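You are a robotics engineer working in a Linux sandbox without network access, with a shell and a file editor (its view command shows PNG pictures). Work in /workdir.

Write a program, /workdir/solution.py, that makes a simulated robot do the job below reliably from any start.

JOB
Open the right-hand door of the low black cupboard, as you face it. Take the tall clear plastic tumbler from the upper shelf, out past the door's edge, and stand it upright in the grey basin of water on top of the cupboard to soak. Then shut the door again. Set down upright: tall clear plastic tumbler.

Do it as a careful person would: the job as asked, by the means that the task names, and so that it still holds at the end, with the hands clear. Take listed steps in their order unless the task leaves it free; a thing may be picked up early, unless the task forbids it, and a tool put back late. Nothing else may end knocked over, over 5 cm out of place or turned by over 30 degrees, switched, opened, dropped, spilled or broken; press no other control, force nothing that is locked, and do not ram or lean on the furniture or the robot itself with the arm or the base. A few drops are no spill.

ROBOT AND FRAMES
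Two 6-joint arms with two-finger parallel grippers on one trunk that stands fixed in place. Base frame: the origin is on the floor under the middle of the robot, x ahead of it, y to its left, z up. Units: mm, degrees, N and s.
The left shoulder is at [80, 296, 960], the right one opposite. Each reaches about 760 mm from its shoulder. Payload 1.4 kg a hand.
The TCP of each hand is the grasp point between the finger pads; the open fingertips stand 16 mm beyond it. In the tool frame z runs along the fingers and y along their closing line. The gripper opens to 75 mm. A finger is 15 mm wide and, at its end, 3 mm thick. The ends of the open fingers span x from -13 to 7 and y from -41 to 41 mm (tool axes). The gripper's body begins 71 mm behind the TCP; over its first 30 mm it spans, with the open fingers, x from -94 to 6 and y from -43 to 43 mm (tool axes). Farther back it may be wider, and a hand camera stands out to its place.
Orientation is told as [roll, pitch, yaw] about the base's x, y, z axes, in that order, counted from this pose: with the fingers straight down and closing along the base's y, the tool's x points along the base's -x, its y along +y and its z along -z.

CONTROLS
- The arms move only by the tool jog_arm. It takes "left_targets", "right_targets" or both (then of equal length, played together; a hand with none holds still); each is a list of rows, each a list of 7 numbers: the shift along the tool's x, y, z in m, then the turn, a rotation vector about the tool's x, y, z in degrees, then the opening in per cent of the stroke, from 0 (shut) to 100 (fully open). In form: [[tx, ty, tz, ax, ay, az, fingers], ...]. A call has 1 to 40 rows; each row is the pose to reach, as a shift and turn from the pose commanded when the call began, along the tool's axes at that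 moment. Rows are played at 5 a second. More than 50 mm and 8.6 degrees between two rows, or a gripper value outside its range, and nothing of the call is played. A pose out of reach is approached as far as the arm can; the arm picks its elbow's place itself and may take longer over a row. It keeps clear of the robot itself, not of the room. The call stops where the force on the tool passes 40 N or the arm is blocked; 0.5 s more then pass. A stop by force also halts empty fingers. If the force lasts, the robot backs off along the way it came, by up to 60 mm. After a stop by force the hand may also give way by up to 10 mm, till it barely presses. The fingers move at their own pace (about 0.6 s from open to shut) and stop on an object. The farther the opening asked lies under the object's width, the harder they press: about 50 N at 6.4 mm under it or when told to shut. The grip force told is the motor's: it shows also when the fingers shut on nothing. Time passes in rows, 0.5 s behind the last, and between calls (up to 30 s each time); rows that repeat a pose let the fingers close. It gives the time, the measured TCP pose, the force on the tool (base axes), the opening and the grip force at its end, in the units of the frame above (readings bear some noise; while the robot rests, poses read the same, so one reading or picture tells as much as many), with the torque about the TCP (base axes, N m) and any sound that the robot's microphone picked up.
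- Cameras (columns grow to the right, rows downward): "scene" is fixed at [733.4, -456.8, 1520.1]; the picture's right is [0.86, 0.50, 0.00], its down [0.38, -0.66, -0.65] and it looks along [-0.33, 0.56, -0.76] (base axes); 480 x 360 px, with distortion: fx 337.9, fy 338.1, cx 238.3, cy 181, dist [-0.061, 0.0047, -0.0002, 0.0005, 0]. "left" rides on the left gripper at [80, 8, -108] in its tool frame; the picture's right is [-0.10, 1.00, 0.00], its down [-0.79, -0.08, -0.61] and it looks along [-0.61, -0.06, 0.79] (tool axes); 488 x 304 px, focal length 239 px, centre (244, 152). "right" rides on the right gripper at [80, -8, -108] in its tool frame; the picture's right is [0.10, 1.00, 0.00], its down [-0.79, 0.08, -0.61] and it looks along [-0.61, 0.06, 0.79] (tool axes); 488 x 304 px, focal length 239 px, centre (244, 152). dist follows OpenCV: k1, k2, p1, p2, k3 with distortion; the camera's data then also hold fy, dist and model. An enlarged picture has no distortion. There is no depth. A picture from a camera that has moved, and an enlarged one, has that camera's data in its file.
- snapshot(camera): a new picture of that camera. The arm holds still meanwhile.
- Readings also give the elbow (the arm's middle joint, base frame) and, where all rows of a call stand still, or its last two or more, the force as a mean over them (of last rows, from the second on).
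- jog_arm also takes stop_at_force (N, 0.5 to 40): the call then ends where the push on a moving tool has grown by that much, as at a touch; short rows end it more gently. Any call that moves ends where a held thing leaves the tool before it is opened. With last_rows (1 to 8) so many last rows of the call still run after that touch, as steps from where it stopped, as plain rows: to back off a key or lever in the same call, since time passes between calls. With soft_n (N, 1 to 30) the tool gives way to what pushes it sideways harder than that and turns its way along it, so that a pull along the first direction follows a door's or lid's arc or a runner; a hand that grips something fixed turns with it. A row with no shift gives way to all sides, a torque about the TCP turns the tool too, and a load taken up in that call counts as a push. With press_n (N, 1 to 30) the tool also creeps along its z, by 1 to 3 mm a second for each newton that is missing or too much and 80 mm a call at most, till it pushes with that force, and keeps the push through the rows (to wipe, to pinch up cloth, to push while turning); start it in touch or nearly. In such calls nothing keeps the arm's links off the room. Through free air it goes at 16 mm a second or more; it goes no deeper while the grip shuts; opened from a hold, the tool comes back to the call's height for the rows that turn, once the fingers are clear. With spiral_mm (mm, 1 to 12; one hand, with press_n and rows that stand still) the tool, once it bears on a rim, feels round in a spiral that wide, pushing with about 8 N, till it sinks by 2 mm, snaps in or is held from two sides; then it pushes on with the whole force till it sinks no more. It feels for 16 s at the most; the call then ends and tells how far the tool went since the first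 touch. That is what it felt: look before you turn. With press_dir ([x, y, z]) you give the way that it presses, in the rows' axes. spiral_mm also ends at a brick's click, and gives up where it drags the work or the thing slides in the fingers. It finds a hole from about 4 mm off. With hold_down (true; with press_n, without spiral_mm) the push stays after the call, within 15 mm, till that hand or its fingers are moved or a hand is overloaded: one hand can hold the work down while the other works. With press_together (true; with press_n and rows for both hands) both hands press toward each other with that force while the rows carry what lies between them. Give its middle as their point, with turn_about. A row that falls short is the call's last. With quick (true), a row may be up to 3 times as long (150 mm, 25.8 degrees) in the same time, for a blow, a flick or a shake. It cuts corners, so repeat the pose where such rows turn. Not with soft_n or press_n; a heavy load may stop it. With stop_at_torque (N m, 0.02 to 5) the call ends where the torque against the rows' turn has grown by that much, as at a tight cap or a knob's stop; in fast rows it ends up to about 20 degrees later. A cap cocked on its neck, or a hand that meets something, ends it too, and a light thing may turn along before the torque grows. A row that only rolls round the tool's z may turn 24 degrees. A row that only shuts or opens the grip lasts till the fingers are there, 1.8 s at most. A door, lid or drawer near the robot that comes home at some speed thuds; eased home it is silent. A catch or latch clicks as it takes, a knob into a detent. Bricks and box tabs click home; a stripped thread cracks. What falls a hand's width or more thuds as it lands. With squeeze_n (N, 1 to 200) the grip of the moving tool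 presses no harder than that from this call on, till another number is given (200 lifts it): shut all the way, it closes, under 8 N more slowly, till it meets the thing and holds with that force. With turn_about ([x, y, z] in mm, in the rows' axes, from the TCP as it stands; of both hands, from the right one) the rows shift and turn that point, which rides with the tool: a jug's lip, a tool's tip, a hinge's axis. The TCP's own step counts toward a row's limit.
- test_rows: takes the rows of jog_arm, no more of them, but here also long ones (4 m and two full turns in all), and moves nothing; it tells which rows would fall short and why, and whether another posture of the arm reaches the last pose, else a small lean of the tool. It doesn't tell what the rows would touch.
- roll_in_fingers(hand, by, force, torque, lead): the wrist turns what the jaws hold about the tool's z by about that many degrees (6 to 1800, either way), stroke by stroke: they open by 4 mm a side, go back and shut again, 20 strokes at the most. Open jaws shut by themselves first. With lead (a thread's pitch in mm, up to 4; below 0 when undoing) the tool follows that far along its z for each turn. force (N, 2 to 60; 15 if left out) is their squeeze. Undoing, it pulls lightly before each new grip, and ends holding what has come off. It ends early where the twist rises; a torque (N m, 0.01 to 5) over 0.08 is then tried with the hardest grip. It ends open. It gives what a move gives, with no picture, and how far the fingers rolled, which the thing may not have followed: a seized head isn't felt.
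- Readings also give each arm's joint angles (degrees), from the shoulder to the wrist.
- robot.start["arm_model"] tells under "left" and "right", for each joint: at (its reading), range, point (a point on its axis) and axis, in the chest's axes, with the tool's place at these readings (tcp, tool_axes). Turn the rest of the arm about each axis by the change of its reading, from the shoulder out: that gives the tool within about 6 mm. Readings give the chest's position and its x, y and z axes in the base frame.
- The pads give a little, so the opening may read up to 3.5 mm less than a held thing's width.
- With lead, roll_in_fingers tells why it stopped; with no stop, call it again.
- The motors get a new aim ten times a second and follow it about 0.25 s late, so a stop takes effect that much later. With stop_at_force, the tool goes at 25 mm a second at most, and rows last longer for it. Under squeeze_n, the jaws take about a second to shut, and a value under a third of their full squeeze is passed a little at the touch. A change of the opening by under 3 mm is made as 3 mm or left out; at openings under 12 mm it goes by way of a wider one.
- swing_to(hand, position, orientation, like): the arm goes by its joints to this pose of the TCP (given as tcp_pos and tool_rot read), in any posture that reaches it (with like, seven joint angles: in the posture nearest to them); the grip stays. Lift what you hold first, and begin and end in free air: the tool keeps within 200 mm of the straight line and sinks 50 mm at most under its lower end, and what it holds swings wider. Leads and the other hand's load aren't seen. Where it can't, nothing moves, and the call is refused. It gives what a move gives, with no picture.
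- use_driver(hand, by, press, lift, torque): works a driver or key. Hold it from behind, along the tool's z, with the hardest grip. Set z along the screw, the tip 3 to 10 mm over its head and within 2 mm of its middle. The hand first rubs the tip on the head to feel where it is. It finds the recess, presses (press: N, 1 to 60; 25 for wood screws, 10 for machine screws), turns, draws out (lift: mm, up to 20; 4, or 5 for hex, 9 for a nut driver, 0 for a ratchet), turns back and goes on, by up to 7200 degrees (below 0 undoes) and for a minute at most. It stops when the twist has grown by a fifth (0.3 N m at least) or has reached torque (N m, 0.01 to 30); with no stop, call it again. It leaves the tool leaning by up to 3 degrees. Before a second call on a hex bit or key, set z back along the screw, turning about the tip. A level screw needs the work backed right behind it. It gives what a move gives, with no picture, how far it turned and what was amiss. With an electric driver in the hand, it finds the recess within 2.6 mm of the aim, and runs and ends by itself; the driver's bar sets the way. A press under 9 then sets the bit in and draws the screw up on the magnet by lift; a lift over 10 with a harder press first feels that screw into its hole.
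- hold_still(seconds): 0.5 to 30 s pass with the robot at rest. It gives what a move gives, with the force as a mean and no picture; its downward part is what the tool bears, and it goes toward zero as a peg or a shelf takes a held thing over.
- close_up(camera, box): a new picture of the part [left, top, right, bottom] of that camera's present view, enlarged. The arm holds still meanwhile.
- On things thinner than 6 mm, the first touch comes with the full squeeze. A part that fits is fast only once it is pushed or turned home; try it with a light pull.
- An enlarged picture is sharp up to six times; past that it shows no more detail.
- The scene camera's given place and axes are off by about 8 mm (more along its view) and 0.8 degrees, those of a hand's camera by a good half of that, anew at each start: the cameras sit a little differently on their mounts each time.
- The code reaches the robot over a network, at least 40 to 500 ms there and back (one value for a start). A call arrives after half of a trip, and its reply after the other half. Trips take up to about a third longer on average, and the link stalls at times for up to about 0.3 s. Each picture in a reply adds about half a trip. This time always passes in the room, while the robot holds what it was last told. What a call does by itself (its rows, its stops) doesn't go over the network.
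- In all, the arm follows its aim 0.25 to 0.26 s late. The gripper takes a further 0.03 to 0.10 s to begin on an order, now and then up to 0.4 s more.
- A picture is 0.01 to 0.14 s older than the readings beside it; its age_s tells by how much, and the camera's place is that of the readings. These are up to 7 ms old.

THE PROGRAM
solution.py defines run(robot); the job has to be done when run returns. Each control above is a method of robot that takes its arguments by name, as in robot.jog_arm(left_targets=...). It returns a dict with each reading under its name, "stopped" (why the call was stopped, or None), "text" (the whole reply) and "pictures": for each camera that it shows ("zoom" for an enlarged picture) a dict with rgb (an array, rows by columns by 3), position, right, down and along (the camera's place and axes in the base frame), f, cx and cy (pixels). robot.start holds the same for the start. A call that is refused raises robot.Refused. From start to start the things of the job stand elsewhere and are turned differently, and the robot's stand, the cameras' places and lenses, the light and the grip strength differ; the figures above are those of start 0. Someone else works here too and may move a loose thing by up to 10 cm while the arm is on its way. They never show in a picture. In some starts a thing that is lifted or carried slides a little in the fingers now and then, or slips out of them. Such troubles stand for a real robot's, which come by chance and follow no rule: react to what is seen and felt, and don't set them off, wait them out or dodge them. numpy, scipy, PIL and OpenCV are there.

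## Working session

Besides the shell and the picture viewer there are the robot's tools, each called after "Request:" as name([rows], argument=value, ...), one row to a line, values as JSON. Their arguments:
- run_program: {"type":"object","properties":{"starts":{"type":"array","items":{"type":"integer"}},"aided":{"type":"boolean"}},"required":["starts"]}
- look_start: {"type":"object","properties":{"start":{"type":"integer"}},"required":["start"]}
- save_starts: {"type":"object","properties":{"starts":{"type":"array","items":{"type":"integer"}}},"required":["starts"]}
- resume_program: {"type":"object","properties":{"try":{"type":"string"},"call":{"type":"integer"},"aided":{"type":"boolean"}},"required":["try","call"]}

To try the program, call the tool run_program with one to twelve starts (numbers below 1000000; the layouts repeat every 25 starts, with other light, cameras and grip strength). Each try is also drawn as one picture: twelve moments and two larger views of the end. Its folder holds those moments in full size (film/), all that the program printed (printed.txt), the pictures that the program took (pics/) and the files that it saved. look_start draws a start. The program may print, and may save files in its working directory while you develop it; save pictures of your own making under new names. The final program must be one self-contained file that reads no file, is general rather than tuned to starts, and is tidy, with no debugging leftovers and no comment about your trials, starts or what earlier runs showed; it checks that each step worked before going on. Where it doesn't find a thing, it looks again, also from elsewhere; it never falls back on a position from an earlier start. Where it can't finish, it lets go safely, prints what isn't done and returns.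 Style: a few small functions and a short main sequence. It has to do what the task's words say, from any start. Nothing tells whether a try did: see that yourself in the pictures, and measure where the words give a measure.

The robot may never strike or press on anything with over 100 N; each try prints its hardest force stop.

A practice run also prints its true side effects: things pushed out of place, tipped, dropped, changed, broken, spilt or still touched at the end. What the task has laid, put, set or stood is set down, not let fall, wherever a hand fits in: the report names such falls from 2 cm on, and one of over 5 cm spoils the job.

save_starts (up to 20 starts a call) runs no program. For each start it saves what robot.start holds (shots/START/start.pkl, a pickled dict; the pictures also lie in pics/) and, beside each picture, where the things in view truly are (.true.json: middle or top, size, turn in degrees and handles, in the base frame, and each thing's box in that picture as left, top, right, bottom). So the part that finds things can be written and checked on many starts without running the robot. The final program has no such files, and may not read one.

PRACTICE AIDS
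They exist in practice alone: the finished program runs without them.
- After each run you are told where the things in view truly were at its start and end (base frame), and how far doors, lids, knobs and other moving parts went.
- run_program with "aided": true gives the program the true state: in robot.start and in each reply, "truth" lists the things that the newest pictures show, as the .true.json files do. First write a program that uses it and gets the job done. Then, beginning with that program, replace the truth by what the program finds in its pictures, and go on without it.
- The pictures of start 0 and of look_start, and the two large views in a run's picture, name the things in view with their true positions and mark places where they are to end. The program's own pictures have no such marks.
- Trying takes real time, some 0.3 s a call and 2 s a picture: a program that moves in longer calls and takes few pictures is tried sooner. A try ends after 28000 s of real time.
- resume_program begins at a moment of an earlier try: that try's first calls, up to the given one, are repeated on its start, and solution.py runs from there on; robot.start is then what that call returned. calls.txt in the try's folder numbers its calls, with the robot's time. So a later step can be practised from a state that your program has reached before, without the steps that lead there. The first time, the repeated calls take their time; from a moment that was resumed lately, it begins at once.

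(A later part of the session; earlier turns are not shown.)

Request:
run_program(starts=[1400,1402,1404,1406,1408,1410,1412,1414,1416,1418,1420,1422])

```text
start 1400: the program ran to its end; ended at 142 s after 86 calls; force stops 0; side effects: none; picture: runs/040_start1400/film.png
truly, at the start (base frame, mm): right black cupboard door middle [499.0, 188.0, 441.0], turned to 0.0 degrees (shut 0.0, open 108.0); water basin top [731.0, 311.0, 804.0], turned 156.0 degrees; carton front flap middle [397.0, 466.0, 998.0], turned to -0.0 degrees (shut 0.0, open 200.0); carton right flap middle [467.0, 433.0, 994.0], turned to -0.0 degrees (shut 0.0, open 200.0); carton back flap middle [465.0, 510.0, 998.0], turned to -0.0 degrees (shut 0.0, open 200.0); spares carton middle [431.0, 488.0, 896.0], turned -57.0 degrees
truly, at the end (base frame, mm): right black cupboard door middle [499.0, 188.0, 441.0], turned to 0.0 degrees (shut 0.0, open 108.0); tall tumbler middle [734.0, 306.0, 874.0], turned -54.0 degrees; water basin top [731.0, 311.0, 804.0], turned 156.0 degrees; carton front flap middle [397.0, 466.0, 998.0], turned to -0.0 degrees (shut 0.0, open 200.0); carton right flap middle [467.0, 433.0, 994.0], turned to -0.0 degrees (shut 0.0, open 200.0); carton back flap middle [465.0, 510.0, 998.0], turned to -0.0 degrees (shut 0.0, open 200.0); spares carton middle [431.0, 488.0, 896.0], turned -57.0 degrees; left black cupboard door middle [217.0, 470.0, 441.0], turned to 0.0 degrees (shut 0.0, open 108.0)
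truly, parts that move: right black cupboard door turns from 0 (shut) to 108 (open) degrees: 0 at the start, 0 to 89.1 on the way, 0 at the end; carton front flap turns from 0 (shut) to 200 (open) degrees: -0 at the start, -0 to -0 on the way, -0 at the end; carton right flap turns from 0 (shut) to 200 (open) degrees: -0 at the start, -0 to -0 on the way, -0 at the end; carton back flap turns from 0 (shut) to 200 (open) degrees: -0 at the start, -0 to -0 on the way, -0 at the end; left black cupboard door turns from 0 (shut) to 108 (open) degrees: 0 at the start, 0 to 0 on the way, 0 at the end

start 1402: the program ran to its end; ended at 117 s after 84 calls; force stops 0; side effects: none; picture: runs/040_start1402/film.png
truly, at the start (base frame, mm): right black cupboard door middle [499.0, 189.0, 441.0], turned to 0.0 degrees (shut 0.0, open 108.0); water basin top [654.0, 239.0, 804.0], turned -18.0 degrees; carton front flap middle [397.0, 466.0, 998.0], turned to -0.0 degrees (shut 0.0, open 200.0); carton right flap middle [467.0, 434.0, 994.0], turned to -0.0 degrees (shut 0.0, open 200.0); spares carton middle [431.0, 488.0, 896.0], turned -57.0 degrees; carton back flap middle [465.0, 510.0, 998.0], turned to -0.0 degrees (shut 0.0, open 200.0); water basin middle [654.0, 239.0, 829.0], turned -18.0 degrees
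truly, at the end (base frame, mm): right black cupboard door middle [498.0, 189.0, 441.0], turned to 0.0 degrees (shut 0.0, open 108.0); tall tumbler middle [671.0, 221.0, 874.0], turned -55.0 degrees; water basin top [654.0, 239.0, 804.0], turned -18.0 degrees; carton front flap middle [397.0, 466.0, 998.0], turned to -0.0 degrees (shut 0.0, open 200.0); carton right flap middle [467.0, 434.0, 994.0], turned to -0.0 degrees (shut 0.0, open 200.0); carton back flap middle [465.0, 510.0, 998.0], turned to -0.0 degrees (shut 0.0, open 200.0); spares carton middle [431.0, 488.0, 896.0], turned -57.0 degrees; water basin middle [654.0, 239.0, 829.0], turned -18.0 degrees; left black cupboard door middle [217.0, 470.0, 441.0], turned to 0.0 degrees (shut 0.0, open 108.0)
truly, parts that move: right black cupboard door turns from 0 (shut) to 108 (open) degrees: 0 at the start, 0 to 86.8 on the way, 0 at the end; carton front flap turns from 0 (shut) to 200 (open) degrees: -0 at the start, -0 to -0 on the way, -0 at the end; carton right flap turns from 0 (shut) to 200 (open) degrees: -0 at the start, -0 to -0 on the way, -0 at the end; carton back flap turns from 0 (shut) to 200 (open) degrees: -0 at the start, -0 to -0 on the way, -0 at the end; left black cupboard door turns from 0 (shut) to 108 (open) degrees: 0 at the start, 0 to 0 on the way, 0 at the end

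start 1404: the program ran to its end; ended at 117 s after 85 calls; force stops 0; side effects: none; picture: runs/040_start1404/film.png
truly, at the start (base frame, mm): right black cupboard door middle [569.0, 189.0, 441.0], turned to 0.0 degrees (shut 0.0, open 108.0); water basin top [736.0, 360.0, 804.0], turned 102.0 degrees; carton front flap middle [468.0, 466.0, 998.0], turned to -0.0 degrees (shut 0.0, open 200.0); carton right flap middle [537.0, 434.0, 994.0], turned to -0.0 degrees (shut 0.0, open 200.0); spares carton middle [502.0, 488.0, 896.0], turned -57.0 degrees; carton back flap middle [536.0, 510.0, 998.0], turned to -0.0 degrees (shut 0.0, open 200.0)
truly, at the end (base frame, mm): right black cupboard door middle [569.0, 189.0, 441.0], turned to 0.0 degrees (shut 0.0, open 108.0); tall tumbler middle [736.0, 357.0, 874.0], turned 50.0 degrees; water basin top [736.0, 360.0, 804.0], turned 102.0 degrees; carton front flap middle [468.0, 466.0, 998.0], turned to -0.0 degrees (shut 0.0, open 200.0); carton right flap middle [537.0, 434.0, 994.0], turned to -0.0 degrees (shut 0.0, open 200.0); carton back flap middle [536.0, 510.0, 998.0], turned to -0.0 degrees (shut 0.0, open 200.0); spares carton middle [502.0, 488.0, 896.0], turned -57.0 degrees; left black cupboard door middle [287.0, 470.0, 441.0], turned to 0.0 degrees (shut 0.0, open 108.0)
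truly, parts that move: right black cupboard door turns from 0 (shut) to 108 (open) degrees: 0 at the start, 0 to 88.3 on the way, 0 at the end; carton front flap turns from 0 (shut) to 200 (open) degrees: -0 at the start, -0 to -0 on the way, -0 at the end; carton right flap turns from 0 (shut) to 200 (open) degrees: -0 at the start, -0 to -0 on the way, -0 at the end; carton back flap turns from 0 (shut) to 200 (open) degrees: -0 at the start, -0 to -0 on the way, -0 at the end; left black cupboard door turns from 0 (shut) to 108 (open) degrees: 0 at the start, 0 to 0 on the way, 0 at the end

start 1406: the program ran to its end; ended at 117 s after 83 calls; force stops 0; side effects: none; picture: runs/040_start1406/film.png
truly, at the start (base frame, mm): right black cupboard door middle [569.0, 118.0, 441.0], turned to 0.0 degrees (shut 0.0, open 108.0); water basin top [787.0, 245.0, 804.0], turned 28.0 degrees; carton front flap middle [468.0, 395.0, 998.0], turned to -0.0 degrees (shut 0.0, open 200.0); carton right flap middle [537.0, 363.0, 994.0], turned to -0.0 degrees (shut 0.0, open 200.0); spares carton middle [502.0, 417.0, 896.0], turned -57.0 degrees; carton back flap middle [536.0, 439.0, 998.0], turned to -0.0 degrees (shut 0.0, open 200.0)
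truly, at the end (base frame, mm): right black cupboard door middle [569.0, 118.0, 441.0], turned to 0.0 degrees (shut 0.0, open 108.0); tall tumbler middle [778.0, 233.0, 874.0], turned -89.0 degrees; water basin top [787.0, 245.0, 804.0], turned 28.0 degrees; carton front flap middle [468.0, 395.0, 998.0], turned to -0.0 degrees (shut 0.0, open 200.0); carton right flap middle [537.0, 363.0, 994.0], turned to -0.0 degrees (shut 0.0, open 200.0); carton back flap middle [536.0, 439.0, 998.0], turned to -0.0 degrees (shut 0.0, open 200.0); spares carton middle [502.0, 417.0, 896.0], turned -57.0 degrees; left black cupboard door middle [287.0, 400.0, 441.0], turned to 0.0 degrees (shut 0.0, open 108.0)
truly, parts that move: right black cupboard door turns from 0 (shut) to 108 (open) degrees: 0 at the start, 0 to 88.9 on the way, 0 at the end; carton front flap turns from 0 (shut) to 200 (open) degrees: -0 at the start, -0 to -0 on the way, -0 at the end; carton right flap turns from 0 (shut) to 200 (open) degrees: -0 at the start, -0 to -0 on the way, -0 at the end; carton back flap turns from 0 (shut) to 200 (open) degrees: -0 at the start, -0 to -0 on the way, -0 at the end; left black cupboard door turns from 0 (shut) to 108 (open) degrees: 0 at the start, 0 to 0 on the way, 0 at the end

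start 1408: the program ran to its end; ended at 128 s after 86 calls; force stops 0; side effects: none; picture: runs/040_start1408/film.png
truly, at the start (base frame, mm): right black cupboard door middle [463.0, 224.0, 441.0], turned to 0.0 degrees (shut 0.0, open 108.0); water basin top [584.0, 351.0, 804.0], turned 68.0 degrees; carton right flap middle [431.0, 469.0, 994.0], turned to -0.0 degrees (shut 0.0, open 200.0); carton front flap middle [362.0, 501.0, 998.0], turned to -0.0 degrees (shut 0.0, open 200.0); spares carton middle [396.0, 523.0, 896.0], turned -57.0 degrees; carton back flap middle [430.0, 545.0, 998.0], turned to -0.0 degrees (shut 0.0, open 200.0); water basin middle [584.0, 351.0, 829.0], turned 68.0 degrees
truly, at the end (base frame, mm): right black cupboard door middle [463.0, 224.0, 441.0], turned to 0.0 degrees (shut 0.0, open 108.0); tall tumbler middle [575.0, 345.0, 874.0], turned 93.0 degrees; water basin top [584.0, 351.0, 804.0], turned 68.0 degrees; carton right flap middle [431.0, 469.0, 994.0], turned to -0.0 degrees (shut 0.0, open 200.0); carton front flap middle [362.0, 501.0, 998.0], turned to -0.0 degrees (shut 0.0, open 200.0); carton back flap middle [430.0, 545.0, 998.0], turned to -0.0 degrees (shut 0.0, open 200.0); spares carton middle [396.0, 523.0, 896.0], turned -57.0 degrees; water basin middle [584.0, 351.0, 829.0], turned 68.0 degrees; left black cupboard door middle [181.0, 506.0, 441.0], turned to 0.0 degrees (shut 0.0, open 108.0)
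truly, parts that move: right black cupboard door turns from 0 (shut) to 108 (open) degrees: 0 at the start, 0 to 90.6 on the way, 0 at the end; carton right flap turns from 0 (shut) to 200 (open) degrees: -0 at the start, -0 to -0 on the way, -0 at the end; carton front flap turns from 0 (shut) to 200 (open) degrees: -0 at the start, -0 to -0 on the way, -0 at the end; carton back flap turns from 0 (shut) to 200 (open) degrees: -0 at the start, -0 to -0 on the way, -0 at the end; left black cupboard door turns from 0 (shut) to 108 (open) degrees: 0 at the start, 0 to 0 on the way, 0 at the end

start 1410: the program ran to its end; ended at 130 s after 84 calls; force stops 0; side effects: none; picture: runs/040_start1410/film.png
truly, at the start (base frame, mm): right black cupboard door middle [499.0, 189.0, 441.0], turned to 0.0 degrees (shut 0.0, open 108.0); water basin top [696.0, 236.0, 804.0], turned 168.0 degrees; carton front flap middle [397.0, 466.0, 998.0], turned to -0.0 degrees (shut 0.0, open 200.0); carton right flap middle [467.0, 434.0, 994.0], turned to -0.0 degrees (shut 0.0, open 200.0); spares carton middle [431.0, 488.0, 896.0], turned -57.0 degrees; carton back flap middle [465.0, 510.0, 998.0], turned to -0.0 degrees (shut 0.0, open 200.0); water basin middle [696.0, 236.0, 829.0], turned 168.0 degrees
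truly, at the end (base frame, mm): right black cupboard door middle [498.0, 189.0, 441.0], turned to 0.0 degrees (shut 0.0, open 108.0); tall tumbler middle [682.0, 228.0, 874.0], turned -85.0 degrees; water basin top [696.0, 236.0, 804.0], turned 168.0 degrees; carton front flap middle [397.0, 466.0, 998.0], turned to -0.0 degrees (shut 0.0, open 200.0); carton right flap middle [467.0, 434.0, 994.0], turned to -0.0 degrees (shut 0.0, open 200.0); carton back flap middle [465.0, 510.0, 998.0], turned to -0.0 degrees (shut 0.0, open 200.0); spares carton middle [431.0, 488.0, 896.0], turned -57.0 degrees; left black cupboard door middle [217.0, 470.0, 441.0], turned to 0.0 degrees (shut 0.0, open 108.0); water basin middle [696.0, 236.0, 829.0], turned 168.0 degrees
truly, parts that move: right black cupboard door turns from 0 (shut) to 108 (open) degrees: 0 at the start, 0 to 89.3 on the way, 0 at the end; carton front flap turns from 0 (shut) to 200 (open) degrees: -0 at the start, -0 to -0 on the way, -0 at the end; carton right flap turns from 0 (shut) to 200 (open) degrees: -0 at the start, -0 to -0 on the way, -0 at the end; carton back flap turns from 0 (shut) to 200 (open) degrees: -0 at the start, -0 to -0 on the way, -0 at the end; left black cupboard door turns from 0 (shut) to 108 (open) degrees: 0 at the start, 0 to 0 on the way, 0 at the end

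start 1412: the program ran to its end; ended at 149 s after 86 calls; force stops 0; side effects: none; picture: runs/040_start1412/film.png
truly, at the start (base frame, mm): right black cupboard door middle [534.0, 153.0, 441.0], turned to 0.0 degrees (shut 0.0, open 108.0); water basin top [705.0, 230.0, 804.0], turned -27.0 degrees; carton front flap middle [433.0, 430.0, 998.0], turned to -0.0 degrees (shut 0.0, open 200.0); carton right flap middle [502.0, 398.0, 994.0], turned to -0.0 degrees (shut 0.0, open 200.0); spares carton middle [467.0, 453.0, 896.0], turned -57.0 degrees; carton back flap middle [501.0, 475.0, 998.0], turned to -0.0 degrees (shut 0.0, open 200.0)
truly, at the end (base frame, mm): right black cupboard door middle [534.0, 153.0, 441.0], turned to 0.0 degrees (shut 0.0, open 108.0); tall tumbler middle [701.0, 227.0, 874.0], turned -58.0 degrees; water basin top [705.0, 230.0, 804.0], turned -27.0 degrees; carton front flap middle [433.0, 430.0, 998.0], turned to -0.0 degrees (shut 0.0, open 200.0); carton right flap middle [502.0, 398.0, 994.0], turned to -0.0 degrees (shut 0.0, open 200.0); carton back flap middle [501.0, 475.0, 998.0], turned to -0.0 degrees (shut 0.0, open 200.0); spares carton middle [467.0, 453.0, 896.0], turned -57.0 degrees; left black cupboard door middle [252.0, 435.0, 441.0], turned to 0.0 degrees (shut 0.0, open 108.0); water basin middle [705.0, 230.0, 829.0], turned -27.0 degrees
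truly, parts that move: right black cupboard door turns from 0 (shut) to 108 (open) degrees: 0 at the start, 0 to 90.9 on the way, 0 at the end; carton front flap turns from 0 (shut) to 200 (open) degrees: -0 at the start, -0 to -0 on the way, -0 at the end; carton right flap turns from 0 (shut) to 200 (open) degrees: -0 at the start, -0 to -0 on the way, -0 at the end; carton back flap turns from 0 (shut) to 200 (open) degrees: -0 at the start, -0 to -0 on the way, -0 at the end; left black cupboard door turns from 0 (shut) to 108 (open) degrees: 0 at the start, 0 to 0 on the way, 0 at the end

start 1414: the program ran to its end; ended at 125 s after 87 calls; force stops 0; side effects: none; picture: runs/040_start1414/film.png
truly, at the start (base frame, mm): right black cupboard door middle [534.0, 224.0, 441.0], turned to 0.0 degrees (shut 0.0, open 108.0); water basin top [727.0, 347.0, 804.0], turned -31.0 degrees; carton front flap middle [432.0, 501.0, 998.0], turned to -0.0 degrees (shut 0.0, open 200.0); carton right flap middle [502.0, 469.0, 994.0], turned to -0.0 degrees (shut 0.0, open 200.0); spares carton middle [466.0, 523.0, 896.0], turned -57.0 degrees; carton back flap middle [501.0, 546.0, 998.0], turned to -0.0 degrees (shut 0.0, open 200.0)
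truly, at the end (base frame, mm): right black cupboard door middle [534.0, 224.0, 441.0], turned to 0.0 degrees (shut 0.0, open 108.0); tall tumbler middle [715.0, 354.0, 874.0], turned -80.0 degrees; water basin top [727.0, 347.0, 804.0], turned -31.0 degrees; carton front flap middle [432.0, 501.0, 998.0], turned to -0.0 degrees (shut 0.0, open 200.0); carton right flap middle [502.0, 469.0, 994.0], turned to -0.0 degrees (shut 0.0, open 200.0); carton back flap middle [501.0, 546.0, 998.0], turned to -0.0 degrees (shut 0.0, open 200.0); spares carton middle [466.0, 523.0, 896.0], turned -57.0 degrees; left black cupboard door middle [252.0, 506.0, 441.0], turned to -0.0 degrees (shut 0.0, open 108.0); water basin middle [727.0, 347.0, 829.0], turned -31.0 degrees
truly, parts that move: right black cupboard door turns from 0 (shut) to 108 (open) degrees: 0 at the start, 0 to 89.5 on the way, 0 at the end; carton front flap turns from 0 (shut) to 200 (open) degrees: -0 at the start, -0 to -0 on the way, -0 at the end; carton right flap turns from 0 (shut) to 200 (open) degrees: -0 at the start, -0 to -0 on the way, -0 at the end; carton back flap turns from 0 (shut) to 200 (open) degrees: -0 at the start, -0 to -0 on the way, -0 at the end; left black cupboard door turns from 0 (shut) to 108 (open) degrees: 0 at the start, 0 to 0 on the way, -0 at the end

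start 1416: the program ran to its end; ended at 130 s after 87 calls; force stops 0; side effects: none; picture: runs/040_start1416/film.png
truly, at the start (base frame, mm): right black cupboard door middle [499.0, 259.0, 441.0], turned to 0.0 degrees (shut 0.0, open 108.0); water basin top [610.0, 298.0, 804.0], turned -4.0 degrees; carton front flap middle [397.0, 537.0, 998.0], turned to -0.0 degrees (shut 0.0, open 200.0); carton right flap middle [467.0, 504.0, 994.0], turned to -0.0 degrees (shut 0.0, open 200.0); spares carton middle [431.0, 559.0, 896.0], turned -57.0 degrees; carton back flap middle [465.0, 581.0, 998.0], turned to -0.0 degrees (shut 0.0, open 200.0); water basin middle [610.0, 298.0, 829.0], turned -4.0 degrees
truly, at the end (base frame, mm): right black cupboard door middle [499.0, 259.0, 441.0], turned to 0.0 degrees (shut 0.0, open 108.0); tall tumbler middle [591.0, 282.0, 874.0], turned -40.0 degrees; water basin top [610.0, 298.0, 804.0], turned -4.0 degrees; carton right flap middle [467.0, 504.0, 994.0], turned to -0.0 degrees (shut 0.0, open 200.0); carton front flap middle [397.0, 537.0, 998.0], turned to -0.0 degrees (shut 0.0, open 200.0); water basin middle [610.0, 298.0, 829.0], turned -4.0 degrees; carton back flap middle [465.0, 581.0, 998.0], turned to -0.0 degrees (shut 0.0, open 200.0); spares carton middle [431.0, 559.0, 896.0], turned -57.0 degrees; left black cupboard door middle [217.0, 541.0, 441.0], turned to 0.0 degrees (shut 0.0, open 108.0)
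truly, parts that move: right black cupboard door turns from 0 (shut) to 108 (open) degrees: 0 at the start, 0 to 90 on the way, 0 at the end; carton front flap turns from 0 (shut) to 200 (open) degrees: -0 at the start, -0 to -0 on the way, -0 at the end; carton right flap turns from 0 (shut) to 200 (open) degrees: -0 at the start, -0 to -0 on the way, -0 at the end; carton back flap turns from 0 (shut) to 200 (open) degrees: -0 at the start, -0 to -0 on the way, -0 at the end; left black cupboard door turns from 0 (shut) to 108 (open) degrees: 0 at the start, 0 to 0 on the way, 0 at the end

start 1418: the program ran to its end; ended at 131 s after 86 calls; force stops 0; side effects: none; picture: runs/040_start1418/film.png
truly, at the start (base frame, mm): right black cupboard door middle [534.0, 224.0, 441.0], turned to 0.0 degrees (shut 0.0, open 108.0); water basin top [614.0, 298.0, 804.0], turned -157.0 degrees; carton front flap middle [433.0, 501.0, 998.0], turned to -0.0 degrees (shut 0.0, open 200.0); carton right flap middle [502.0, 469.0, 994.0], turned to -0.0 degrees (shut 0.0, open 200.0); spares carton middle [467.0, 523.0, 896.0], turned -57.0 degrees; carton back flap middle [501.0, 545.0, 998.0], turned to -0.0 degrees (shut 0.0, open 200.0); water basin middle [614.0, 298.0, 829.0], turned -157.0 degrees
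truly, at the end (base frame, mm): right black cupboard door middle [534.0, 224.0, 441.0], turned to 0.0 degrees (shut 0.0, open 108.0); tall tumbler middle [610.0, 292.0, 874.0], turned -45.0 degrees; water basin top [614.0, 298.0, 804.0], turned -157.0 degrees; carton front flap middle [433.0, 501.0, 998.0], turned to -0.0 degrees (shut 0.0, open 200.0); carton right flap middle [502.0, 469.0, 994.0], turned to -0.0 degrees (shut 0.0, open 200.0); water basin middle [614.0, 298.0, 829.0], turned -157.0 degrees; carton back flap middle [501.0, 545.0, 998.0], turned to -0.0 degrees (shut 0.0, open 200.0); spares carton middle [467.0, 523.0, 896.0], turned -57.0 degrees; left black cupboard door middle [252.0, 506.0, 441.0], turned to 0.0 degrees (shut 0.0, open 108.0)
truly, parts that move: right black cupboard door turns from 0 (shut) to 108 (open) degrees: 0 at the start, 0 to 90.3 on the way, 0 at the end; carton front flap turns from 0 (shut) to 200 (open) degrees: -0 at the start, -0 to -0 on the way, -0 at the end; carton right flap turns from 0 (shut) to 200 (open) degrees: -0 at the start, -0 to -0 on the way, -0 at the end; carton back flap turns from 0 (shut) to 200 (open) degrees: -0 at the start, -0 to -0 on the way, -0 at the end; left black cupboard door turns from 0 (shut) to 108 (open) degrees: 0 at the start, 0 to 0 on the way, 0 at the end

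start 1420: the program ran to its end; ended at 129 s after 86 calls; force stops 0; side effects: none; picture: runs/040_start1420/film.png
truly, at the start (base frame, mm): right black cupboard door middle [640.0, 118.0, 441.0], turned to 0.0 degrees (shut 0.0, open 108.0); water basin top [744.0, 249.0, 804.0], turned 137.0 degrees; carton front flap middle [539.0, 395.0, 998.0], turned to -0.0 degrees (shut 0.0, open 200.0); carton right flap middle [608.0, 363.0, 994.0], turned to -0.0 degrees (shut 0.0, open 200.0); spares carton middle [573.0, 417.0, 896.0], turned -57.0 degrees; carton back flap middle [607.0, 439.0, 998.0], turned to -0.0 degrees (shut 0.0, open 200.0)
truly, at the end (base frame, mm): right black cupboard door middle [640.0, 118.0, 441.0], turned to 0.0 degrees (shut 0.0, open 108.0); tall tumbler middle [733.0, 247.0, 874.0], turned -50.0 degrees; water basin top [744.0, 249.0, 804.0], turned 137.0 degrees; carton front flap middle [539.0, 395.0, 998.0], turned to -0.0 degrees (shut 0.0, open 200.0); carton right flap middle [608.0, 363.0, 994.0], turned to -0.0 degrees (shut 0.0, open 200.0); carton back flap middle [607.0, 439.0, 998.0], turned to -0.0 degrees (shut 0.0, open 200.0); spares carton middle [573.0, 417.0, 896.0], turned -57.0 degrees; water basin middle [744.0, 249.0, 829.0], turned 137.0 degrees; left black cupboard door middle [358.0, 400.0, 441.0], turned to 0.0 degrees (shut 0.0, open 108.0)
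truly, parts that move: right black cupboard door turns from 0 (shut) to 108 (open) degrees: 0 at the start, 0 to 89.1 on the way, 0 at the end; carton front flap turns from 0 (shut) to 200 (open) degrees: -0 at the start, -0 to -0 on the way, -0 at the end; carton right flap turns from 0 (shut) to 200 (open) degrees: -0 at the start, -0 to -0 on the way, -0 at the end; carton back flap turns from 0 (shut) to 200 (open) degrees: -0 at the start, -0 to -0 on the way, -0 at the end; left black cupboard door turns from 0 (shut) to 108 (open) degrees: 0 at the start, 0 to 0 on the way, 0 at the end

start 1422: the program ran to its end; ended at 156 s after 86 calls; force stops 0; side effects: none; picture: runs/040_start1422/film.png
truly, at the start (base frame, mm): right black cupboard door middle [569.0, 118.0, 441.0], turned to 0.0 degrees (shut 0.0, open 108.0); carton front flap middle [468.0, 395.0, 998.0], turned to -0.0 degrees (shut 0.0, open 200.0); carton right flap middle [537.0, 363.0, 994.0], turned to -0.0 degrees (shut 0.0, open 200.0); spares carton middle [502.0, 417.0, 896.0], turned -57.0 degrees; carton back flap middle [536.0, 440.0, 998.0], turned to -0.0 degrees (shut 0.0, open 200.0)
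truly, at the end (base frame, mm): right black cupboard door middle [569.0, 118.0, 441.0], turned to 0.0 degrees (shut 0.0, open 108.0); tall tumbler middle [714.0, 179.0, 874.0], turned 26.0 degrees; water basin top [723.0, 164.0, 804.0], turned -68.0 degrees; carton front flap middle [468.0, 395.0, 998.0], turned to -0.0 degrees (shut 0.0, open 200.0); carton right flap middle [537.0, 363.0, 994.0], turned to -0.0 degrees (shut 0.0, open 200.0); carton back flap middle [536.0, 440.0, 998.0], turned to -0.0 degrees (shut 0.0, open 200.0); spares carton middle [502.0, 417.0, 896.0], turned -57.0 degrees; left black cupboard door middle [287.0, 400.0, 441.0], turned to 0.0 degrees (shut 0.0, open 108.0); water basin middle [723.0, 164.0, 829.0], turned -68.0 degrees
truly, parts that move: right black cupboard door turns from 0 (shut) to 108 (open) degrees: 0 at the start, 0 to 87.4 on the way, 0 at the end; carton front flap turns from 0 (shut) to 200 (open) degrees: -0 at the start, -0 to -0 on the way, -0 at the end; carton right flap turns from 0 (shut) to 200 (open) degrees: -0 at the start, -0 to -0 on the way, -0 at the end; carton back flap turns from 0 (shut) to 200 (open) degrees: -0 at the start, -0 to -0 on the way, -0 at the end; left black cupboard door turns from 0 (shut) to 108 (open) degrees: 0 at the start, 0 to 0 on the way, 0 at the end
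```

Request:
run_program(starts=[2401,2403,2405,2407,2409,2411,2413,2415,2417,2419,2421,2423])

```text
start 2401: the program ran to its end; ended at 131 s after 85 calls; force stops 0; side effects: none; picture: runs/041_start2401/film.png
truly, at the start (base frame, mm): right black cupboard door middle [534.0, 224.0, 441.0], turned to 0.0 degrees (shut 0.0, open 108.0); carton front flap middle [432.0, 501.0, 998.0], turned to -0.0 degrees (shut 0.0, open 200.0); carton right flap middle [502.0, 469.0, 994.0], turned to -0.0 degrees (shut 0.0, open 200.0); spares carton middle [466.0, 523.0, 896.0], turned -57.0 degrees; carton back flap middle [501.0, 546.0, 998.0], turned to -0.0 degrees (shut 0.0, open 200.0); water basin middle [646.0, 352.0, 829.0], turned 167.0 degrees
truly, at the end (base frame, mm): right black cupboard door middle [534.0, 224.0, 441.0], turned to 0.0 degrees (shut 0.0, open 108.0); tall tumbler middle [647.0, 343.0, 874.0], turned -58.0 degrees; water basin top [646.0, 352.0, 804.0], turned 167.0 degrees; carton front flap middle [432.0, 501.0, 998.0], turned to -0.0 degrees (shut 0.0, open 200.0); carton right flap middle [502.0, 469.0, 994.0], turned to -0.0 degrees (shut 0.0, open 200.0); carton back flap middle [501.0, 546.0, 998.0], turned to -0.0 degrees (shut 0.0, open 200.0); spares carton middle [466.0, 523.0, 896.0], turned -57.0 degrees; water basin middle [646.0, 352.0, 829.0], turned 167.0 degrees; left black cupboard door middle [252.0, 506.0, 441.0], turned to 0.0 degrees (shut 0.0, open 108.0)
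truly, parts that move: right black cupboard door turns from 0 (shut) to 108 (open) degrees: 0 at the start, 0 to 90 on the way, 0 at the end; carton front flap turns from 0 (shut) to 200 (open) degrees: -0 at the start, -0 to -0 on the way, -0 at the end; carton right flap turns from 0 (shut) to 200 (open) degrees: -0 at the start, -0 to -0 on the way, -0 at the end; carton back flap turns from 0 (shut) to 200 (open) degrees: -0 at the start, -0 to -0 on the way, -0 at the end; left black cupboard door turns from 0 (shut) to 108 (open) degrees: 0 at the start, 0 to 0 on the way, 0 at the end

start 2403: the program ran to its end; ended at 130 s after 87 calls; force stops 0; side effects: none; picture: runs/041_start2403/film.png
truly, at the start (base frame, mm): right black cupboard door middle [569.0, 118.0, 441.0], turned to 0.0 degrees (shut 0.0, open 108.0); water basin top [669.0, 221.0, 804.0], turned -132.0 degrees; carton front flap middle [468.0, 395.0, 998.0], turned to -0.0 degrees (shut 0.0, open 200.0); carton right flap middle [537.0, 363.0, 994.0], turned to -0.0 degrees (shut 0.0, open 200.0); spares carton middle [502.0, 417.0, 896.0], turned -57.0 degrees; carton back flap middle [536.0, 439.0, 998.0], turned to -0.0 degrees (shut 0.0, open 200.0); water basin middle [669.0, 221.0, 829.0], turned -132.0 degrees
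truly, at the end (base frame, mm): right black cupboard door middle [569.0, 118.0, 441.0], turned to 0.0 degrees (shut 0.0, open 108.0); tall tumbler middle [650.0, 217.0, 874.0], turned -36.0 degrees; water basin top [669.0, 221.0, 804.0], turned -132.0 degrees; carton front flap middle [468.0, 395.0, 998.0], turned to -0.0 degrees (shut 0.0, open 200.0); carton right flap middle [537.0, 363.0, 994.0], turned to -0.0 degrees (shut 0.0, open 200.0); carton back flap middle [536.0, 439.0, 998.0], turned to -0.0 degrees (shut 0.0, open 200.0); spares carton middle [502.0, 417.0, 896.0], turned -57.0 degrees; water basin middle [669.0, 221.0, 829.0], turned -132.0 degrees; left black cupboard door middle [287.0, 400.0, 441.0], turned to 0.0 degrees (shut 0.0, open 108.0)
truly, parts that move: right black cupboard door turns from 0 (shut) to 108 (open) degrees: 0 at the start, 0 to 90.5 on the way, 0 at the end; carton front flap turns from 0 (shut) to 200 (open) degrees: -0 at the start, -0 to -0 on the way, -0 at the end; carton right flap turns from 0 (shut) to 200 (open) degrees: -0 at the start, -0 to -0 on the way, -0 at the end; carton back flap turns from 0 (shut) to 200 (open) degrees: -0 at the start, -0 to -0 on the way, -0 at the end; left black cupboard door turns from 0 (shut) to 108 (open) degrees: 0 at the start, 0 to 0 on the way, 0 at the end

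start 2405: the program ran to its end; ended at 124 s after 86 calls; force stops 0; side effects: none; picture: runs/041_start2405/film.png
truly, at the start (base frame, mm): right black cupboard door middle [499.0, 188.0, 441.0], turned to 0.0 degrees (shut 0.0, open 108.0); carton front flap middle [397.0, 466.0, 998.0], turned to -0.0 degrees (shut 0.0, open 200.0); spares carton middle [431.0, 488.0, 896.0], turned -57.0 degrees; carton back flap middle [465.0, 510.0, 998.0], turned to -0.0 degrees (shut 0.0, open 200.0)
truly, at the end (base frame, mm): right black cupboard door middle [499.0, 188.0, 441.0], turned to 0.0 degrees (shut 0.0, open 108.0); tall tumbler middle [716.0, 287.0, 874.0], turned -55.0 degrees; water basin top [707.0, 294.0, 804.0], turned -56.0 degrees; carton front flap middle [397.0, 466.0, 998.0], turned to -0.0 degrees (shut 0.0, open 200.0); carton right flap middle [467.0, 433.0, 994.0], turned to -0.0 degrees (shut 0.0, open 200.0); carton back flap middle [465.0, 510.0, 998.0], turned to -0.0 degrees (shut 0.0, open 200.0); spares carton middle [431.0, 488.0, 896.0], turned -57.0 degrees; left black cupboard door middle [217.0, 470.0, 441.0], turned to 0.0 degrees (shut 0.0, open 108.0)
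truly, parts that move: right black cupboard door turns from 0 (shut) to 108 (open) degrees: 0 at the start, 0 to 89.1 on the way, 0 at the end; carton front flap turns from 0 (shut) to 200 (open) degrees: -0 at the start, -0 to -0 on the way, -0 at the end; carton back flap turns from 0 (shut) to 200 (open) degrees: -0 at the start, -0 to -0 on the way, -0 at the end; carton right flap turns from 0 (shut) to 200 (open) degrees: -0 at the start, -0 to -0 on the way, -0 at the end; left black cupboard door turns from 0 (shut) to 108 (open) degrees: 0 at the start, 0 to 0 on the way, 0 at the end

start 2407: the program ran to its end; ended at 132 s after 86 calls; force stops 0; side effects: none; picture: runs/041_start2407/film.png
truly, at the start (base frame, mm): right black cupboard door middle [499.0, 188.0, 441.0], turned to 0.0 degrees (shut 0.0, open 108.0); water basin top [628.0, 238.0, 804.0], turned -126.0 degrees; carton front flap middle [397.0, 466.0, 998.0], turned to -0.0 degrees (shut 0.0, open 200.0); carton right flap middle [467.0, 433.0, 994.0], turned to -0.0 degrees (shut 0.0, open 200.0); spares carton middle [431.0, 488.0, 896.0], turned -57.0 degrees; carton back flap middle [465.0, 510.0, 998.0], turned to -0.0 degrees (shut 0.0, open 200.0); water basin middle [628.0, 238.0, 829.0], turned -126.0 degrees
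truly, at the end (base frame, mm): right black cupboard door middle [499.0, 188.0, 441.0], turned to 0.0 degrees (shut 0.0, open 108.0); tall tumbler middle [624.0, 233.0, 874.0], turned -74.0 degrees; water basin top [628.0, 238.0, 804.0], turned -126.0 degrees; carton front flap middle [397.0, 466.0, 998.0], turned to -0.0 degrees (shut 0.0, open 200.0); carton right flap middle [467.0, 433.0, 994.0], turned to -0.0 degrees (shut 0.0, open 200.0); carton back flap middle [465.0, 510.0, 998.0], turned to -0.0 degrees (shut 0.0, open 200.0); spares carton middle [431.0, 488.0, 896.0], turned -57.0 degrees; water basin middle [628.0, 238.0, 829.0], turned -126.0 degrees; left black cupboard door middle [217.0, 470.0, 441.0], turned to 0.0 degrees (shut 0.0, open 108.0)
truly, parts that move: right black cupboard door turns from 0 (shut) to 108 (open) degrees: 0 at the start, 0 to 90 on the way, 0 at the end; carton front flap turns from 0 (shut) to 200 (open) degrees: -0 at the start, -0 to -0 on the way, -0 at the end; carton right flap turns from 0 (shut) to 200 (open) degrees: -0 at the start, -0 to -0 on the way, -0 at the end; carton back flap turns from 0 (shut) to 200 (open) degrees: -0 at the start, -0 to -0 on the way, -0 at the end; left black cupboard door turns from 0 (shut) to 108 (open) degrees: 0 at the start, 0 to 0 on the way, 0 at the end

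start 2409: the program ran to its end; ended at 123 s after 86 calls; force stops 0; side effects: none; picture: runs/041_start2409/film.png
truly, at the start (base frame, mm): right black cupboard door middle [569.0, 118.0, 441.0], turned to 0.0 degrees (shut 0.0, open 108.0); water basin top [780.0, 234.0, 804.0], turned 21.0 degrees; carton front flap middle [468.0, 395.0, 998.0], turned to -0.0 degrees (shut 0.0, open 200.0); carton right flap middle [537.0, 363.0, 994.0], turned to -0.0 degrees (shut 0.0, open 200.0); spares carton middle [502.0, 417.0, 896.0], turned -57.0 degrees; carton back flap middle [536.0, 440.0, 998.0], turned to -0.0 degrees (shut 0.0, open 200.0)
truly, at the end (base frame, mm): right black cupboard door middle [569.0, 118.0, 441.0], turned to 0.0 degrees (shut 0.0, open 108.0); tall tumbler middle [766.0, 235.0, 874.0], turned -69.0 degrees; water basin top [780.0, 234.0, 804.0], turned 21.0 degrees; carton front flap middle [468.0, 395.0, 998.0], turned to -0.0 degrees (shut 0.0, open 200.0); carton right flap middle [537.0, 363.0, 994.0], turned to -0.0 degrees (shut 0.0, open 200.0); carton back flap middle [536.0, 440.0, 998.0], turned to -0.0 degrees (shut 0.0, open 200.0); spares carton middle [502.0, 417.0, 896.0], turned -57.0 degrees; left black cupboard door middle [287.0, 400.0, 441.0], turned to 0.0 degrees (shut 0.0, open 108.0)
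truly, parts that move: right black cupboard door turns from 0 (shut) to 108 (open) degrees: 0 at the start, 0 to 88.7 on the way, 0 at the end; carton front flap turns from 0 (shut) to 200 (open) degrees: -0 at the start, -0 to -0 on the way, -0 at the end; carton right flap turns from 0 (shut) to 200 (open) degrees: -0 at the start, -0 to -0 on the way, -0 at the end; carton back flap turns from 0 (shut) to 200 (open) degrees: -0 at the start, -0 to -0 on the way, -0 at the end; left black cupboard door turns from 0 (shut) to 108 (open) degrees: 0 at the start, 0 to 0 on the way, 0 at the end

start 2411: the program ran to its end; ended at 167 s after 86 calls; force stops 0; side effects: none; picture: runs/041_start2411/film.png
truly, at the start (base frame, mm): right black cupboard door middle [499.0, 259.0, 441.0], turned to 0.0 degrees (shut 0.0, open 108.0); water basin top [675.0, 417.0, 804.0], turned -5.0 degrees; carton front flap middle [397.0, 537.0, 998.0], turned to -0.0 degrees (shut 0.0, open 200.0); carton right flap middle [467.0, 504.0, 994.0], turned to -0.0 degrees (shut 0.0, open 200.0); spares carton middle [431.0, 559.0, 896.0], turned -57.0 degrees; carton back flap middle [465.0, 581.0, 998.0], turned to -0.0 degrees (shut 0.0, open 200.0); water basin middle [675.0, 417.0, 829.0], turned -5.0 degrees
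truly, at the end (base frame, mm): right black cupboard door middle [499.0, 259.0, 441.0], turned to 0.0 degrees (shut 0.0, open 108.0); tall tumbler middle [661.0, 415.0, 874.0], turned -37.0 degrees; water basin top [675.0, 417.0, 804.0], turned -5.0 degrees; carton right flap middle [467.0, 504.0, 994.0], turned to -0.0 degrees (shut 0.0, open 200.0); carton front flap middle [397.0, 537.0, 998.0], turned to -0.0 degrees (shut 0.0, open 200.0); carton back flap middle [465.0, 581.0, 998.0], turned to -0.0 degrees (shut 0.0, open 200.0); spares carton middle [431.0, 559.0, 896.0], turned -57.0 degrees; left black cupboard door middle [217.0, 541.0, 441.0], turned to 0.0 degrees (shut 0.0, open 108.0); water basin middle [675.0, 417.0, 829.0], turned -5.0 degrees
truly, parts that move: right black cupboard door turns from 0 (shut) to 108 (open) degrees: 0 at the start, 0 to 90.1 on the way, 0 at the end; carton front flap turns from 0 (shut) to 200 (open) degrees: -0 at the start, -0 to -0 on the way, -0 at the end; carton right flap turns from 0 (shut) to 200 (open) degrees: -0 at the start, -0 to -0 on the way, -0 at the end; carton back flap turns from 0 (shut) to 200 (open) degrees: -0 at the start, -0 to -0 on the way, -0 at the end; left black cupboard door turns from 0 (shut) to 108 (open) degrees: 0 at the start, 0 to 0 on the way, 0 at the end

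start 2413: the program ran to its end; ended at 129 s after 86 calls; force stops 0; side effects: none; picture: runs/041_start2413/film.png
truly, at the start (base frame, mm): right black cupboard door middle [569.0, 118.0, 441.0], turned to 0.0 degrees (shut 0.0, open 108.0); carton front flap middle [468.0, 395.0, 998.0], turned to -0.0 degrees (shut 0.0, open 200.0); carton right flap middle [537.0, 363.0, 994.0], turned to -0.0 degrees (shut 0.0, open 200.0); spares carton middle [502.0, 417.0, 896.0], turned -57.0 degrees; carton back flap middle [536.0, 440.0, 998.0], turned to -0.0 degrees (shut 0.0, open 200.0)
truly, at the end (base frame, mm): right black cupboard door middle [569.0, 118.0, 441.0], turned to 0.0 degrees (shut 0.0, open 108.0); tall tumbler middle [692.0, 268.0, 874.0], turned -45.0 degrees; water basin top [696.0, 272.0, 804.0], turned 62.0 degrees; carton front flap middle [468.0, 395.0, 998.0], turned to -0.0 degrees (shut 0.0, open 200.0); carton right flap middle [537.0, 363.0, 994.0], turned to -0.0 degrees (shut 0.0, open 200.0); carton back flap middle [536.0, 440.0, 998.0], turned to -0.0 degrees (shut 0.0, open 200.0); spares carton middle [502.0, 417.0, 896.0], turned -57.0 degrees; water basin middle [696.0, 272.0, 829.0], turned 62.0 degrees; left black cupboard door middle [287.0, 400.0, 441.0], turned to 0.0 degrees (shut 0.0, open 108.0)
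truly, parts that move: right black cupboard door turns from 0 (shut) to 108 (open) degrees: 0 at the start, 0 to 89.9 on the way, 0 at the end; carton front flap turns from 0 (shut) to 200 (open) degrees: -0 at the start, -0 to -0 on the way, -0 at the end; carton right flap turns from 0 (shut) to 200 (open) degrees: -0 at the start, -0 to -0 on the way, -0 at the end; carton back flap turns from 0 (shut) to 200 (open) degrees: -0 at the start, -0 to -0 on the way, -0 at the end; left black cupboard door turns from 0 (shut) to 108 (open) degrees: 0 at the start, 0 to 0 on the way, 0 at the end

start 2415: the program ran to its end; ended at 123 s after 83 calls; force stops 0; side effects: none; picture: runs/041_start2415/film.png
truly, at the start (base frame, mm): right black cupboard door middle [534.0, 153.0, 441.0], turned to 0.0 degrees (shut 0.0, open 108.0); water basin top [737.0, 229.0, 804.0], turned -89.0 degrees; carton front flap middle [432.0, 431.0, 998.0], turned to -0.0 degrees (shut 0.0, open 200.0); carton right flap middle [502.0, 398.0, 994.0], turned to -0.0 degrees (shut 0.0, open 200.0); spares carton middle [467.0, 453.0, 896.0], turned -57.0 degrees; carton back flap middle [501.0, 475.0, 998.0], turned to -0.0 degrees (shut 0.0, open 200.0)
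truly, at the end (base frame, mm): right black cupboard door middle [534.0, 153.0, 441.0], turned to 0.0 degrees (shut 0.0, open 108.0); tall tumbler middle [738.0, 213.0, 874.0], turned -143.0 degrees; water basin top [737.0, 229.0, 804.0], turned -89.0 degrees; carton front flap middle [432.0, 431.0, 998.0], turned to -0.0 degrees (shut 0.0, open 200.0); carton right flap middle [502.0, 398.0, 994.0], turned to -0.0 degrees (shut 0.0, open 200.0); carton back flap middle [501.0, 475.0, 998.0], turned to -0.0 degrees (shut 0.0, open 200.0); spares carton middle [467.0, 453.0, 896.0], turned -57.0 degrees; left black cupboard door middle [252.0, 435.0, 441.0], turned to 0.0 degrees (shut 0.0, open 108.0); water basin middle [737.0, 229.0, 829.0], turned -89.0 degrees
truly, parts that move: right black cupboard door turns from 0 (shut) to 108 (open) degrees: 0 at the start, 0 to 88.1 on the way, 0 at the end; carton front flap turns from 0 (shut) to 200 (open) degrees: -0 at the start, -0 to -0 on the way, -0 at the end; carton right flap turns from 0 (shut) to 200 (open) degrees: -0 at the start, -0 to -0 on the way, -0 at the end; carton back flap turns from 0 (shut) to 200 (open) degrees: -0 at the start, -0 to -0 on the way, -0 at the end; left black cupboard door turns from 0 (shut) to 108 (open) degrees: 0 at the start, 0 to 0 on the way, 0 at the end

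start 2417: the program ran to its end; ended at 141 s after 86 calls; force stops 0; side effects: none; picture: runs/041_start2417/film.png
truly, at the start (base frame, mm): right black cupboard door middle [569.0, 189.0, 441.0], turned to 0.0 degrees (shut 0.0, open 108.0); carton front flap middle [468.0, 466.0, 998.0], turned to -0.0 degrees (shut 0.0, open 200.0); carton right flap middle [537.0, 434.0, 994.0], turned to -0.0 degrees (shut 0.0, open 200.0); spares carton middle [502.0, 488.0, 896.0], turned -57.0 degrees; carton back flap middle [536.0, 510.0, 998.0], turned to -0.0 degrees (shut 0.0, open 200.0)
truly, at the end (base frame, mm): right black cupboard door middle [569.0, 189.0, 441.0], turned to 0.0 degrees (shut 0.0, open 108.0); tall tumbler middle [767.0, 333.0, 874.0], turned -71.0 degrees; water basin top [776.0, 337.0, 804.0], turned 91.0 degrees; carton front flap middle [468.0, 466.0, 998.0], turned to -0.0 degrees (shut 0.0, open 200.0); carton right flap middle [537.0, 434.0, 994.0], turned to -0.0 degrees (shut 0.0, open 200.0); carton back flap middle [536.0, 510.0, 998.0], turned to -0.0 degrees (shut 0.0, open 200.0); spares carton middle [502.0, 488.0, 896.0], turned -57.0 degrees; left black cupboard door middle [287.0, 470.0, 441.0], turned to 0.0 degrees (shut 0.0, open 108.0)
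truly, parts that move: right black cupboard door turns from 0 (shut) to 108 (open) degrees: 0 at the start, 0 to 89.9 on the way, 0 at the end; carton front flap turns from 0 (shut) to 200 (open) degrees: -0 at the start, -0 to -0 on the way, -0 at the end; carton right flap turns from 0 (shut) to 200 (open) degrees: -0 at the start, -0 to -0 on the way, -0 at the end; carton back flap turns from 0 (shut) to 200 (open) degrees: -0 at the start, -0 to -0 on the way, -0 at the end; left black cupboard door turns from 0 (shut) to 108 (open) degrees: 0 at the start, 0 to 0 on the way, 0 at the end

start 2419: the program ran to its end; ended at 124 s after 84 calls; force stops 0; side effects: none; picture: runs/041_start2419/film.png
truly, at the start (base frame, mm): right black cupboard door middle [499.0, 189.0, 441.0], turned to 0.0 degrees (shut 0.0, open 108.0); water basin top [698.0, 352.0, 804.0], turned 12.0 degrees; carton front flap middle [397.0, 466.0, 998.0], turned to -0.0 degrees (shut 0.0, open 200.0); carton right flap middle [467.0, 434.0, 994.0], turned to -0.0 degrees (shut 0.0, open 200.0); spares carton middle [431.0, 488.0, 896.0], turned -57.0 degrees; carton back flap middle [465.0, 510.0, 998.0], turned to -0.0 degrees (shut 0.0, open 200.0)
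truly, at the end (base frame, mm): right black cupboard door middle [498.0, 189.0, 441.0], turned to 0.0 degrees (shut 0.0, open 108.0); tall tumbler middle [689.0, 355.0, 874.0], turned 94.0 degrees; water basin top [698.0, 352.0, 804.0], turned 12.0 degrees; carton front flap middle [397.0, 466.0, 998.0], turned to -0.0 degrees (shut 0.0, open 200.0); carton right flap middle [467.0, 434.0, 994.0], turned to -0.0 degrees (shut 0.0, open 200.0); carton back flap middle [465.0, 510.0, 998.0], turned to -0.0 degrees (shut 0.0, open 200.0); spares carton middle [431.0, 488.0, 896.0], turned -57.0 degrees; left black cupboard door middle [217.0, 470.0, 441.0], turned to 0.0 degrees (shut 0.0, open 108.0)
truly, parts that move: right black cupboard door turns from 0 (shut) to 108 (open) degrees: 0 at the start, 0 to 89.7 on the way, 0 at the end; carton front flap turns from 0 (shut) to 200 (open) degrees: -0 at the start, -0 to -0 on the way, -0 at the end; carton right flap turns from 0 (shut) to 200 (open) degrees: -0 at the start, -0 to -0 on the way, -0 at the end; carton back flap turns from 0 (shut) to 200 (open) degrees: -0 at the start, -0 to -0 on the way, -0 at the end; left black cupboard door turns from 0 (shut) to 108 (open) degrees: 0 at the start, 0 to 0 on the way, 0 at the end

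start 2421: the program ran to its end; ended at 138 s after 85 calls; force stops 0; side effects: none; picture: runs/041_start2421/film.png
truly, at the start (base frame, mm): right black cupboard door middle [463.0, 224.0, 441.0], turned to 0.0 degrees (shut 0.0, open 108.0); water basin top [612.0, 307.0, 804.0], turned 141.0 degrees; carton right flap middle [431.0, 469.0, 994.0], turned to -0.0 degrees (shut 0.0, open 200.0); carton front flap middle [362.0, 501.0, 998.0], turned to -0.0 degrees (shut 0.0, open 200.0); spares carton middle [396.0, 523.0, 896.0], turned -57.0 degrees; carton back flap middle [430.0, 545.0, 998.0], turned to -0.0 degrees (shut 0.0, open 200.0); water basin middle [612.0, 307.0, 829.0], turned 141.0 degrees
truly, at the end (base frame, mm): right black cupboard door middle [463.0, 224.0, 441.0], turned to 0.0 degrees (shut 0.0, open 108.0); tall tumbler middle [619.0, 309.0, 874.0], turned -50.0 degrees; water basin top [612.0, 307.0, 804.0], turned 140.0 degrees; carton right flap middle [431.0, 469.0, 994.0], turned to -0.0 degrees (shut 0.0, open 200.0); carton front flap middle [362.0, 501.0, 998.0], turned to -0.0 degrees (shut 0.0, open 200.0); carton back flap middle [430.0, 545.0, 998.0], turned to -0.0 degrees (shut 0.0, open 200.0); spares carton middle [396.0, 523.0, 896.0], turned -57.0 degrees; water basin middle [612.0, 307.0, 829.0], turned 140.0 degrees; left black cupboard door middle [181.0, 506.0, 441.0], turned to 0.0 degrees (shut 0.0, open 108.0)
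truly, parts that move: right black cupboard door turns from 0 (shut) to 108 (open) degrees: 0 at the start, 0 to 88.7 on the way, 0 at the end; carton right flap turns from 0 (shut) to 200 (open) degrees: -0 at the start, -0 to -0 on the way, -0 at the end; carton front flap turns from 0 (shut) to 200 (open) degrees: -0 at the start, -0 to -0 on the way, -0 at the end; carton back flap turns from 0 (shut) to 200 (open) degrees: -0 at the start, -0 to -0 on the way, -0 at the end; left black cupboard door turns from 0 (shut) to 108 (open) degrees: 0 at the start, 0 to 0 on the way, 0 at the end

start 2423: the program ran to its end; ended at 137 s after 86 calls; force stops 0; side effects: none; picture: runs/041_start2423/film.png
truly, at the start (base frame, mm): right black cupboard door middle [499.0, 189.0, 441.0], turned to 0.0 degrees (shut 0.0, open 108.0); water basin top [679.0, 370.0, 804.0], turned 11.0 degrees; carton front flap middle [397.0, 466.0, 998.0], turned to -0.0 degrees (shut 0.0, open 200.0); carton right flap middle [467.0, 434.0, 994.0], turned to -0.0 degrees (shut 0.0, open 200.0); carton back flap middle [465.0, 510.0, 998.0], turned to -0.0 degrees (shut 0.0, open 200.0); spares carton middle [431.0, 488.0, 896.0], turned -57.0 degrees
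truly, at the end (base frame, mm): right black cupboard door middle [498.0, 189.0, 441.0], turned to 0.0 degrees (shut 0.0, open 108.0); tall tumbler middle [676.0, 373.0, 874.0], turned -45.0 degrees; water basin top [679.0, 370.0, 804.0], turned 11.0 degrees; carton front flap middle [397.0, 466.0, 998.0], turned to -0.0 degrees (shut 0.0, open 200.0); carton right flap middle [467.0, 434.0, 994.0], turned to -0.0 degrees (shut 0.0, open 200.0); carton back flap middle [465.0, 510.0, 998.0], turned to -0.0 degrees (shut 0.0, open 200.0); spares carton middle [431.0, 488.0, 896.0], turned -57.0 degrees; left black cupboard door middle [217.0, 470.0, 441.0], turned to 0.0 degrees (shut 0.0, open 108.0)
truly, parts that move: right black cupboard door turns from 0 (shut) to 108 (open) degrees: 0 at the start, 0 to 89.5 on the way, 0 at the end; carton front flap turns from 0 (shut) to 200 (open) degrees: -0 at the start, -0 to -0 on the way, -0 at the end; carton right flap turns from 0 (shut) to 200 (open) degrees: -0 at the start, -0 to -0 on the way, -0 at the end; carton back flap turns from 0 (shut) to 200 (open) degrees: -0 at the start, -0 to -0 on the way, -0 at the end; left black cupboard door turns from 0 (shut) to 108 (open) degrees: 0 at the start, 0 to 0 on the way, 0 at the end
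```

```bash
cd /workdir && cmp dev/main.py solution.py && echo same && wc -l solution.py && ls runs | tail -30 && ls runs/041_start2423
```

```text
same
678 solution.py
038_start307
038_start314
039_start304
039_start306
039_start309
039_start317
040_start1400
040_start1402
040_start1404
040_start1406
040_start1408
040_start1410
040_start1412
040_start1414
040_start1416
040_start1418
040_start1420
040_start1422
041_start2401
041_start2403
041_start2405
041_start2407
041_start2409
041_start2411
041_start2413
041_start2415
041_start2417
041_start2419
041_start2421
041_start2423
calls.txt
film
film.png
pics
printed.txt
solution.py
```

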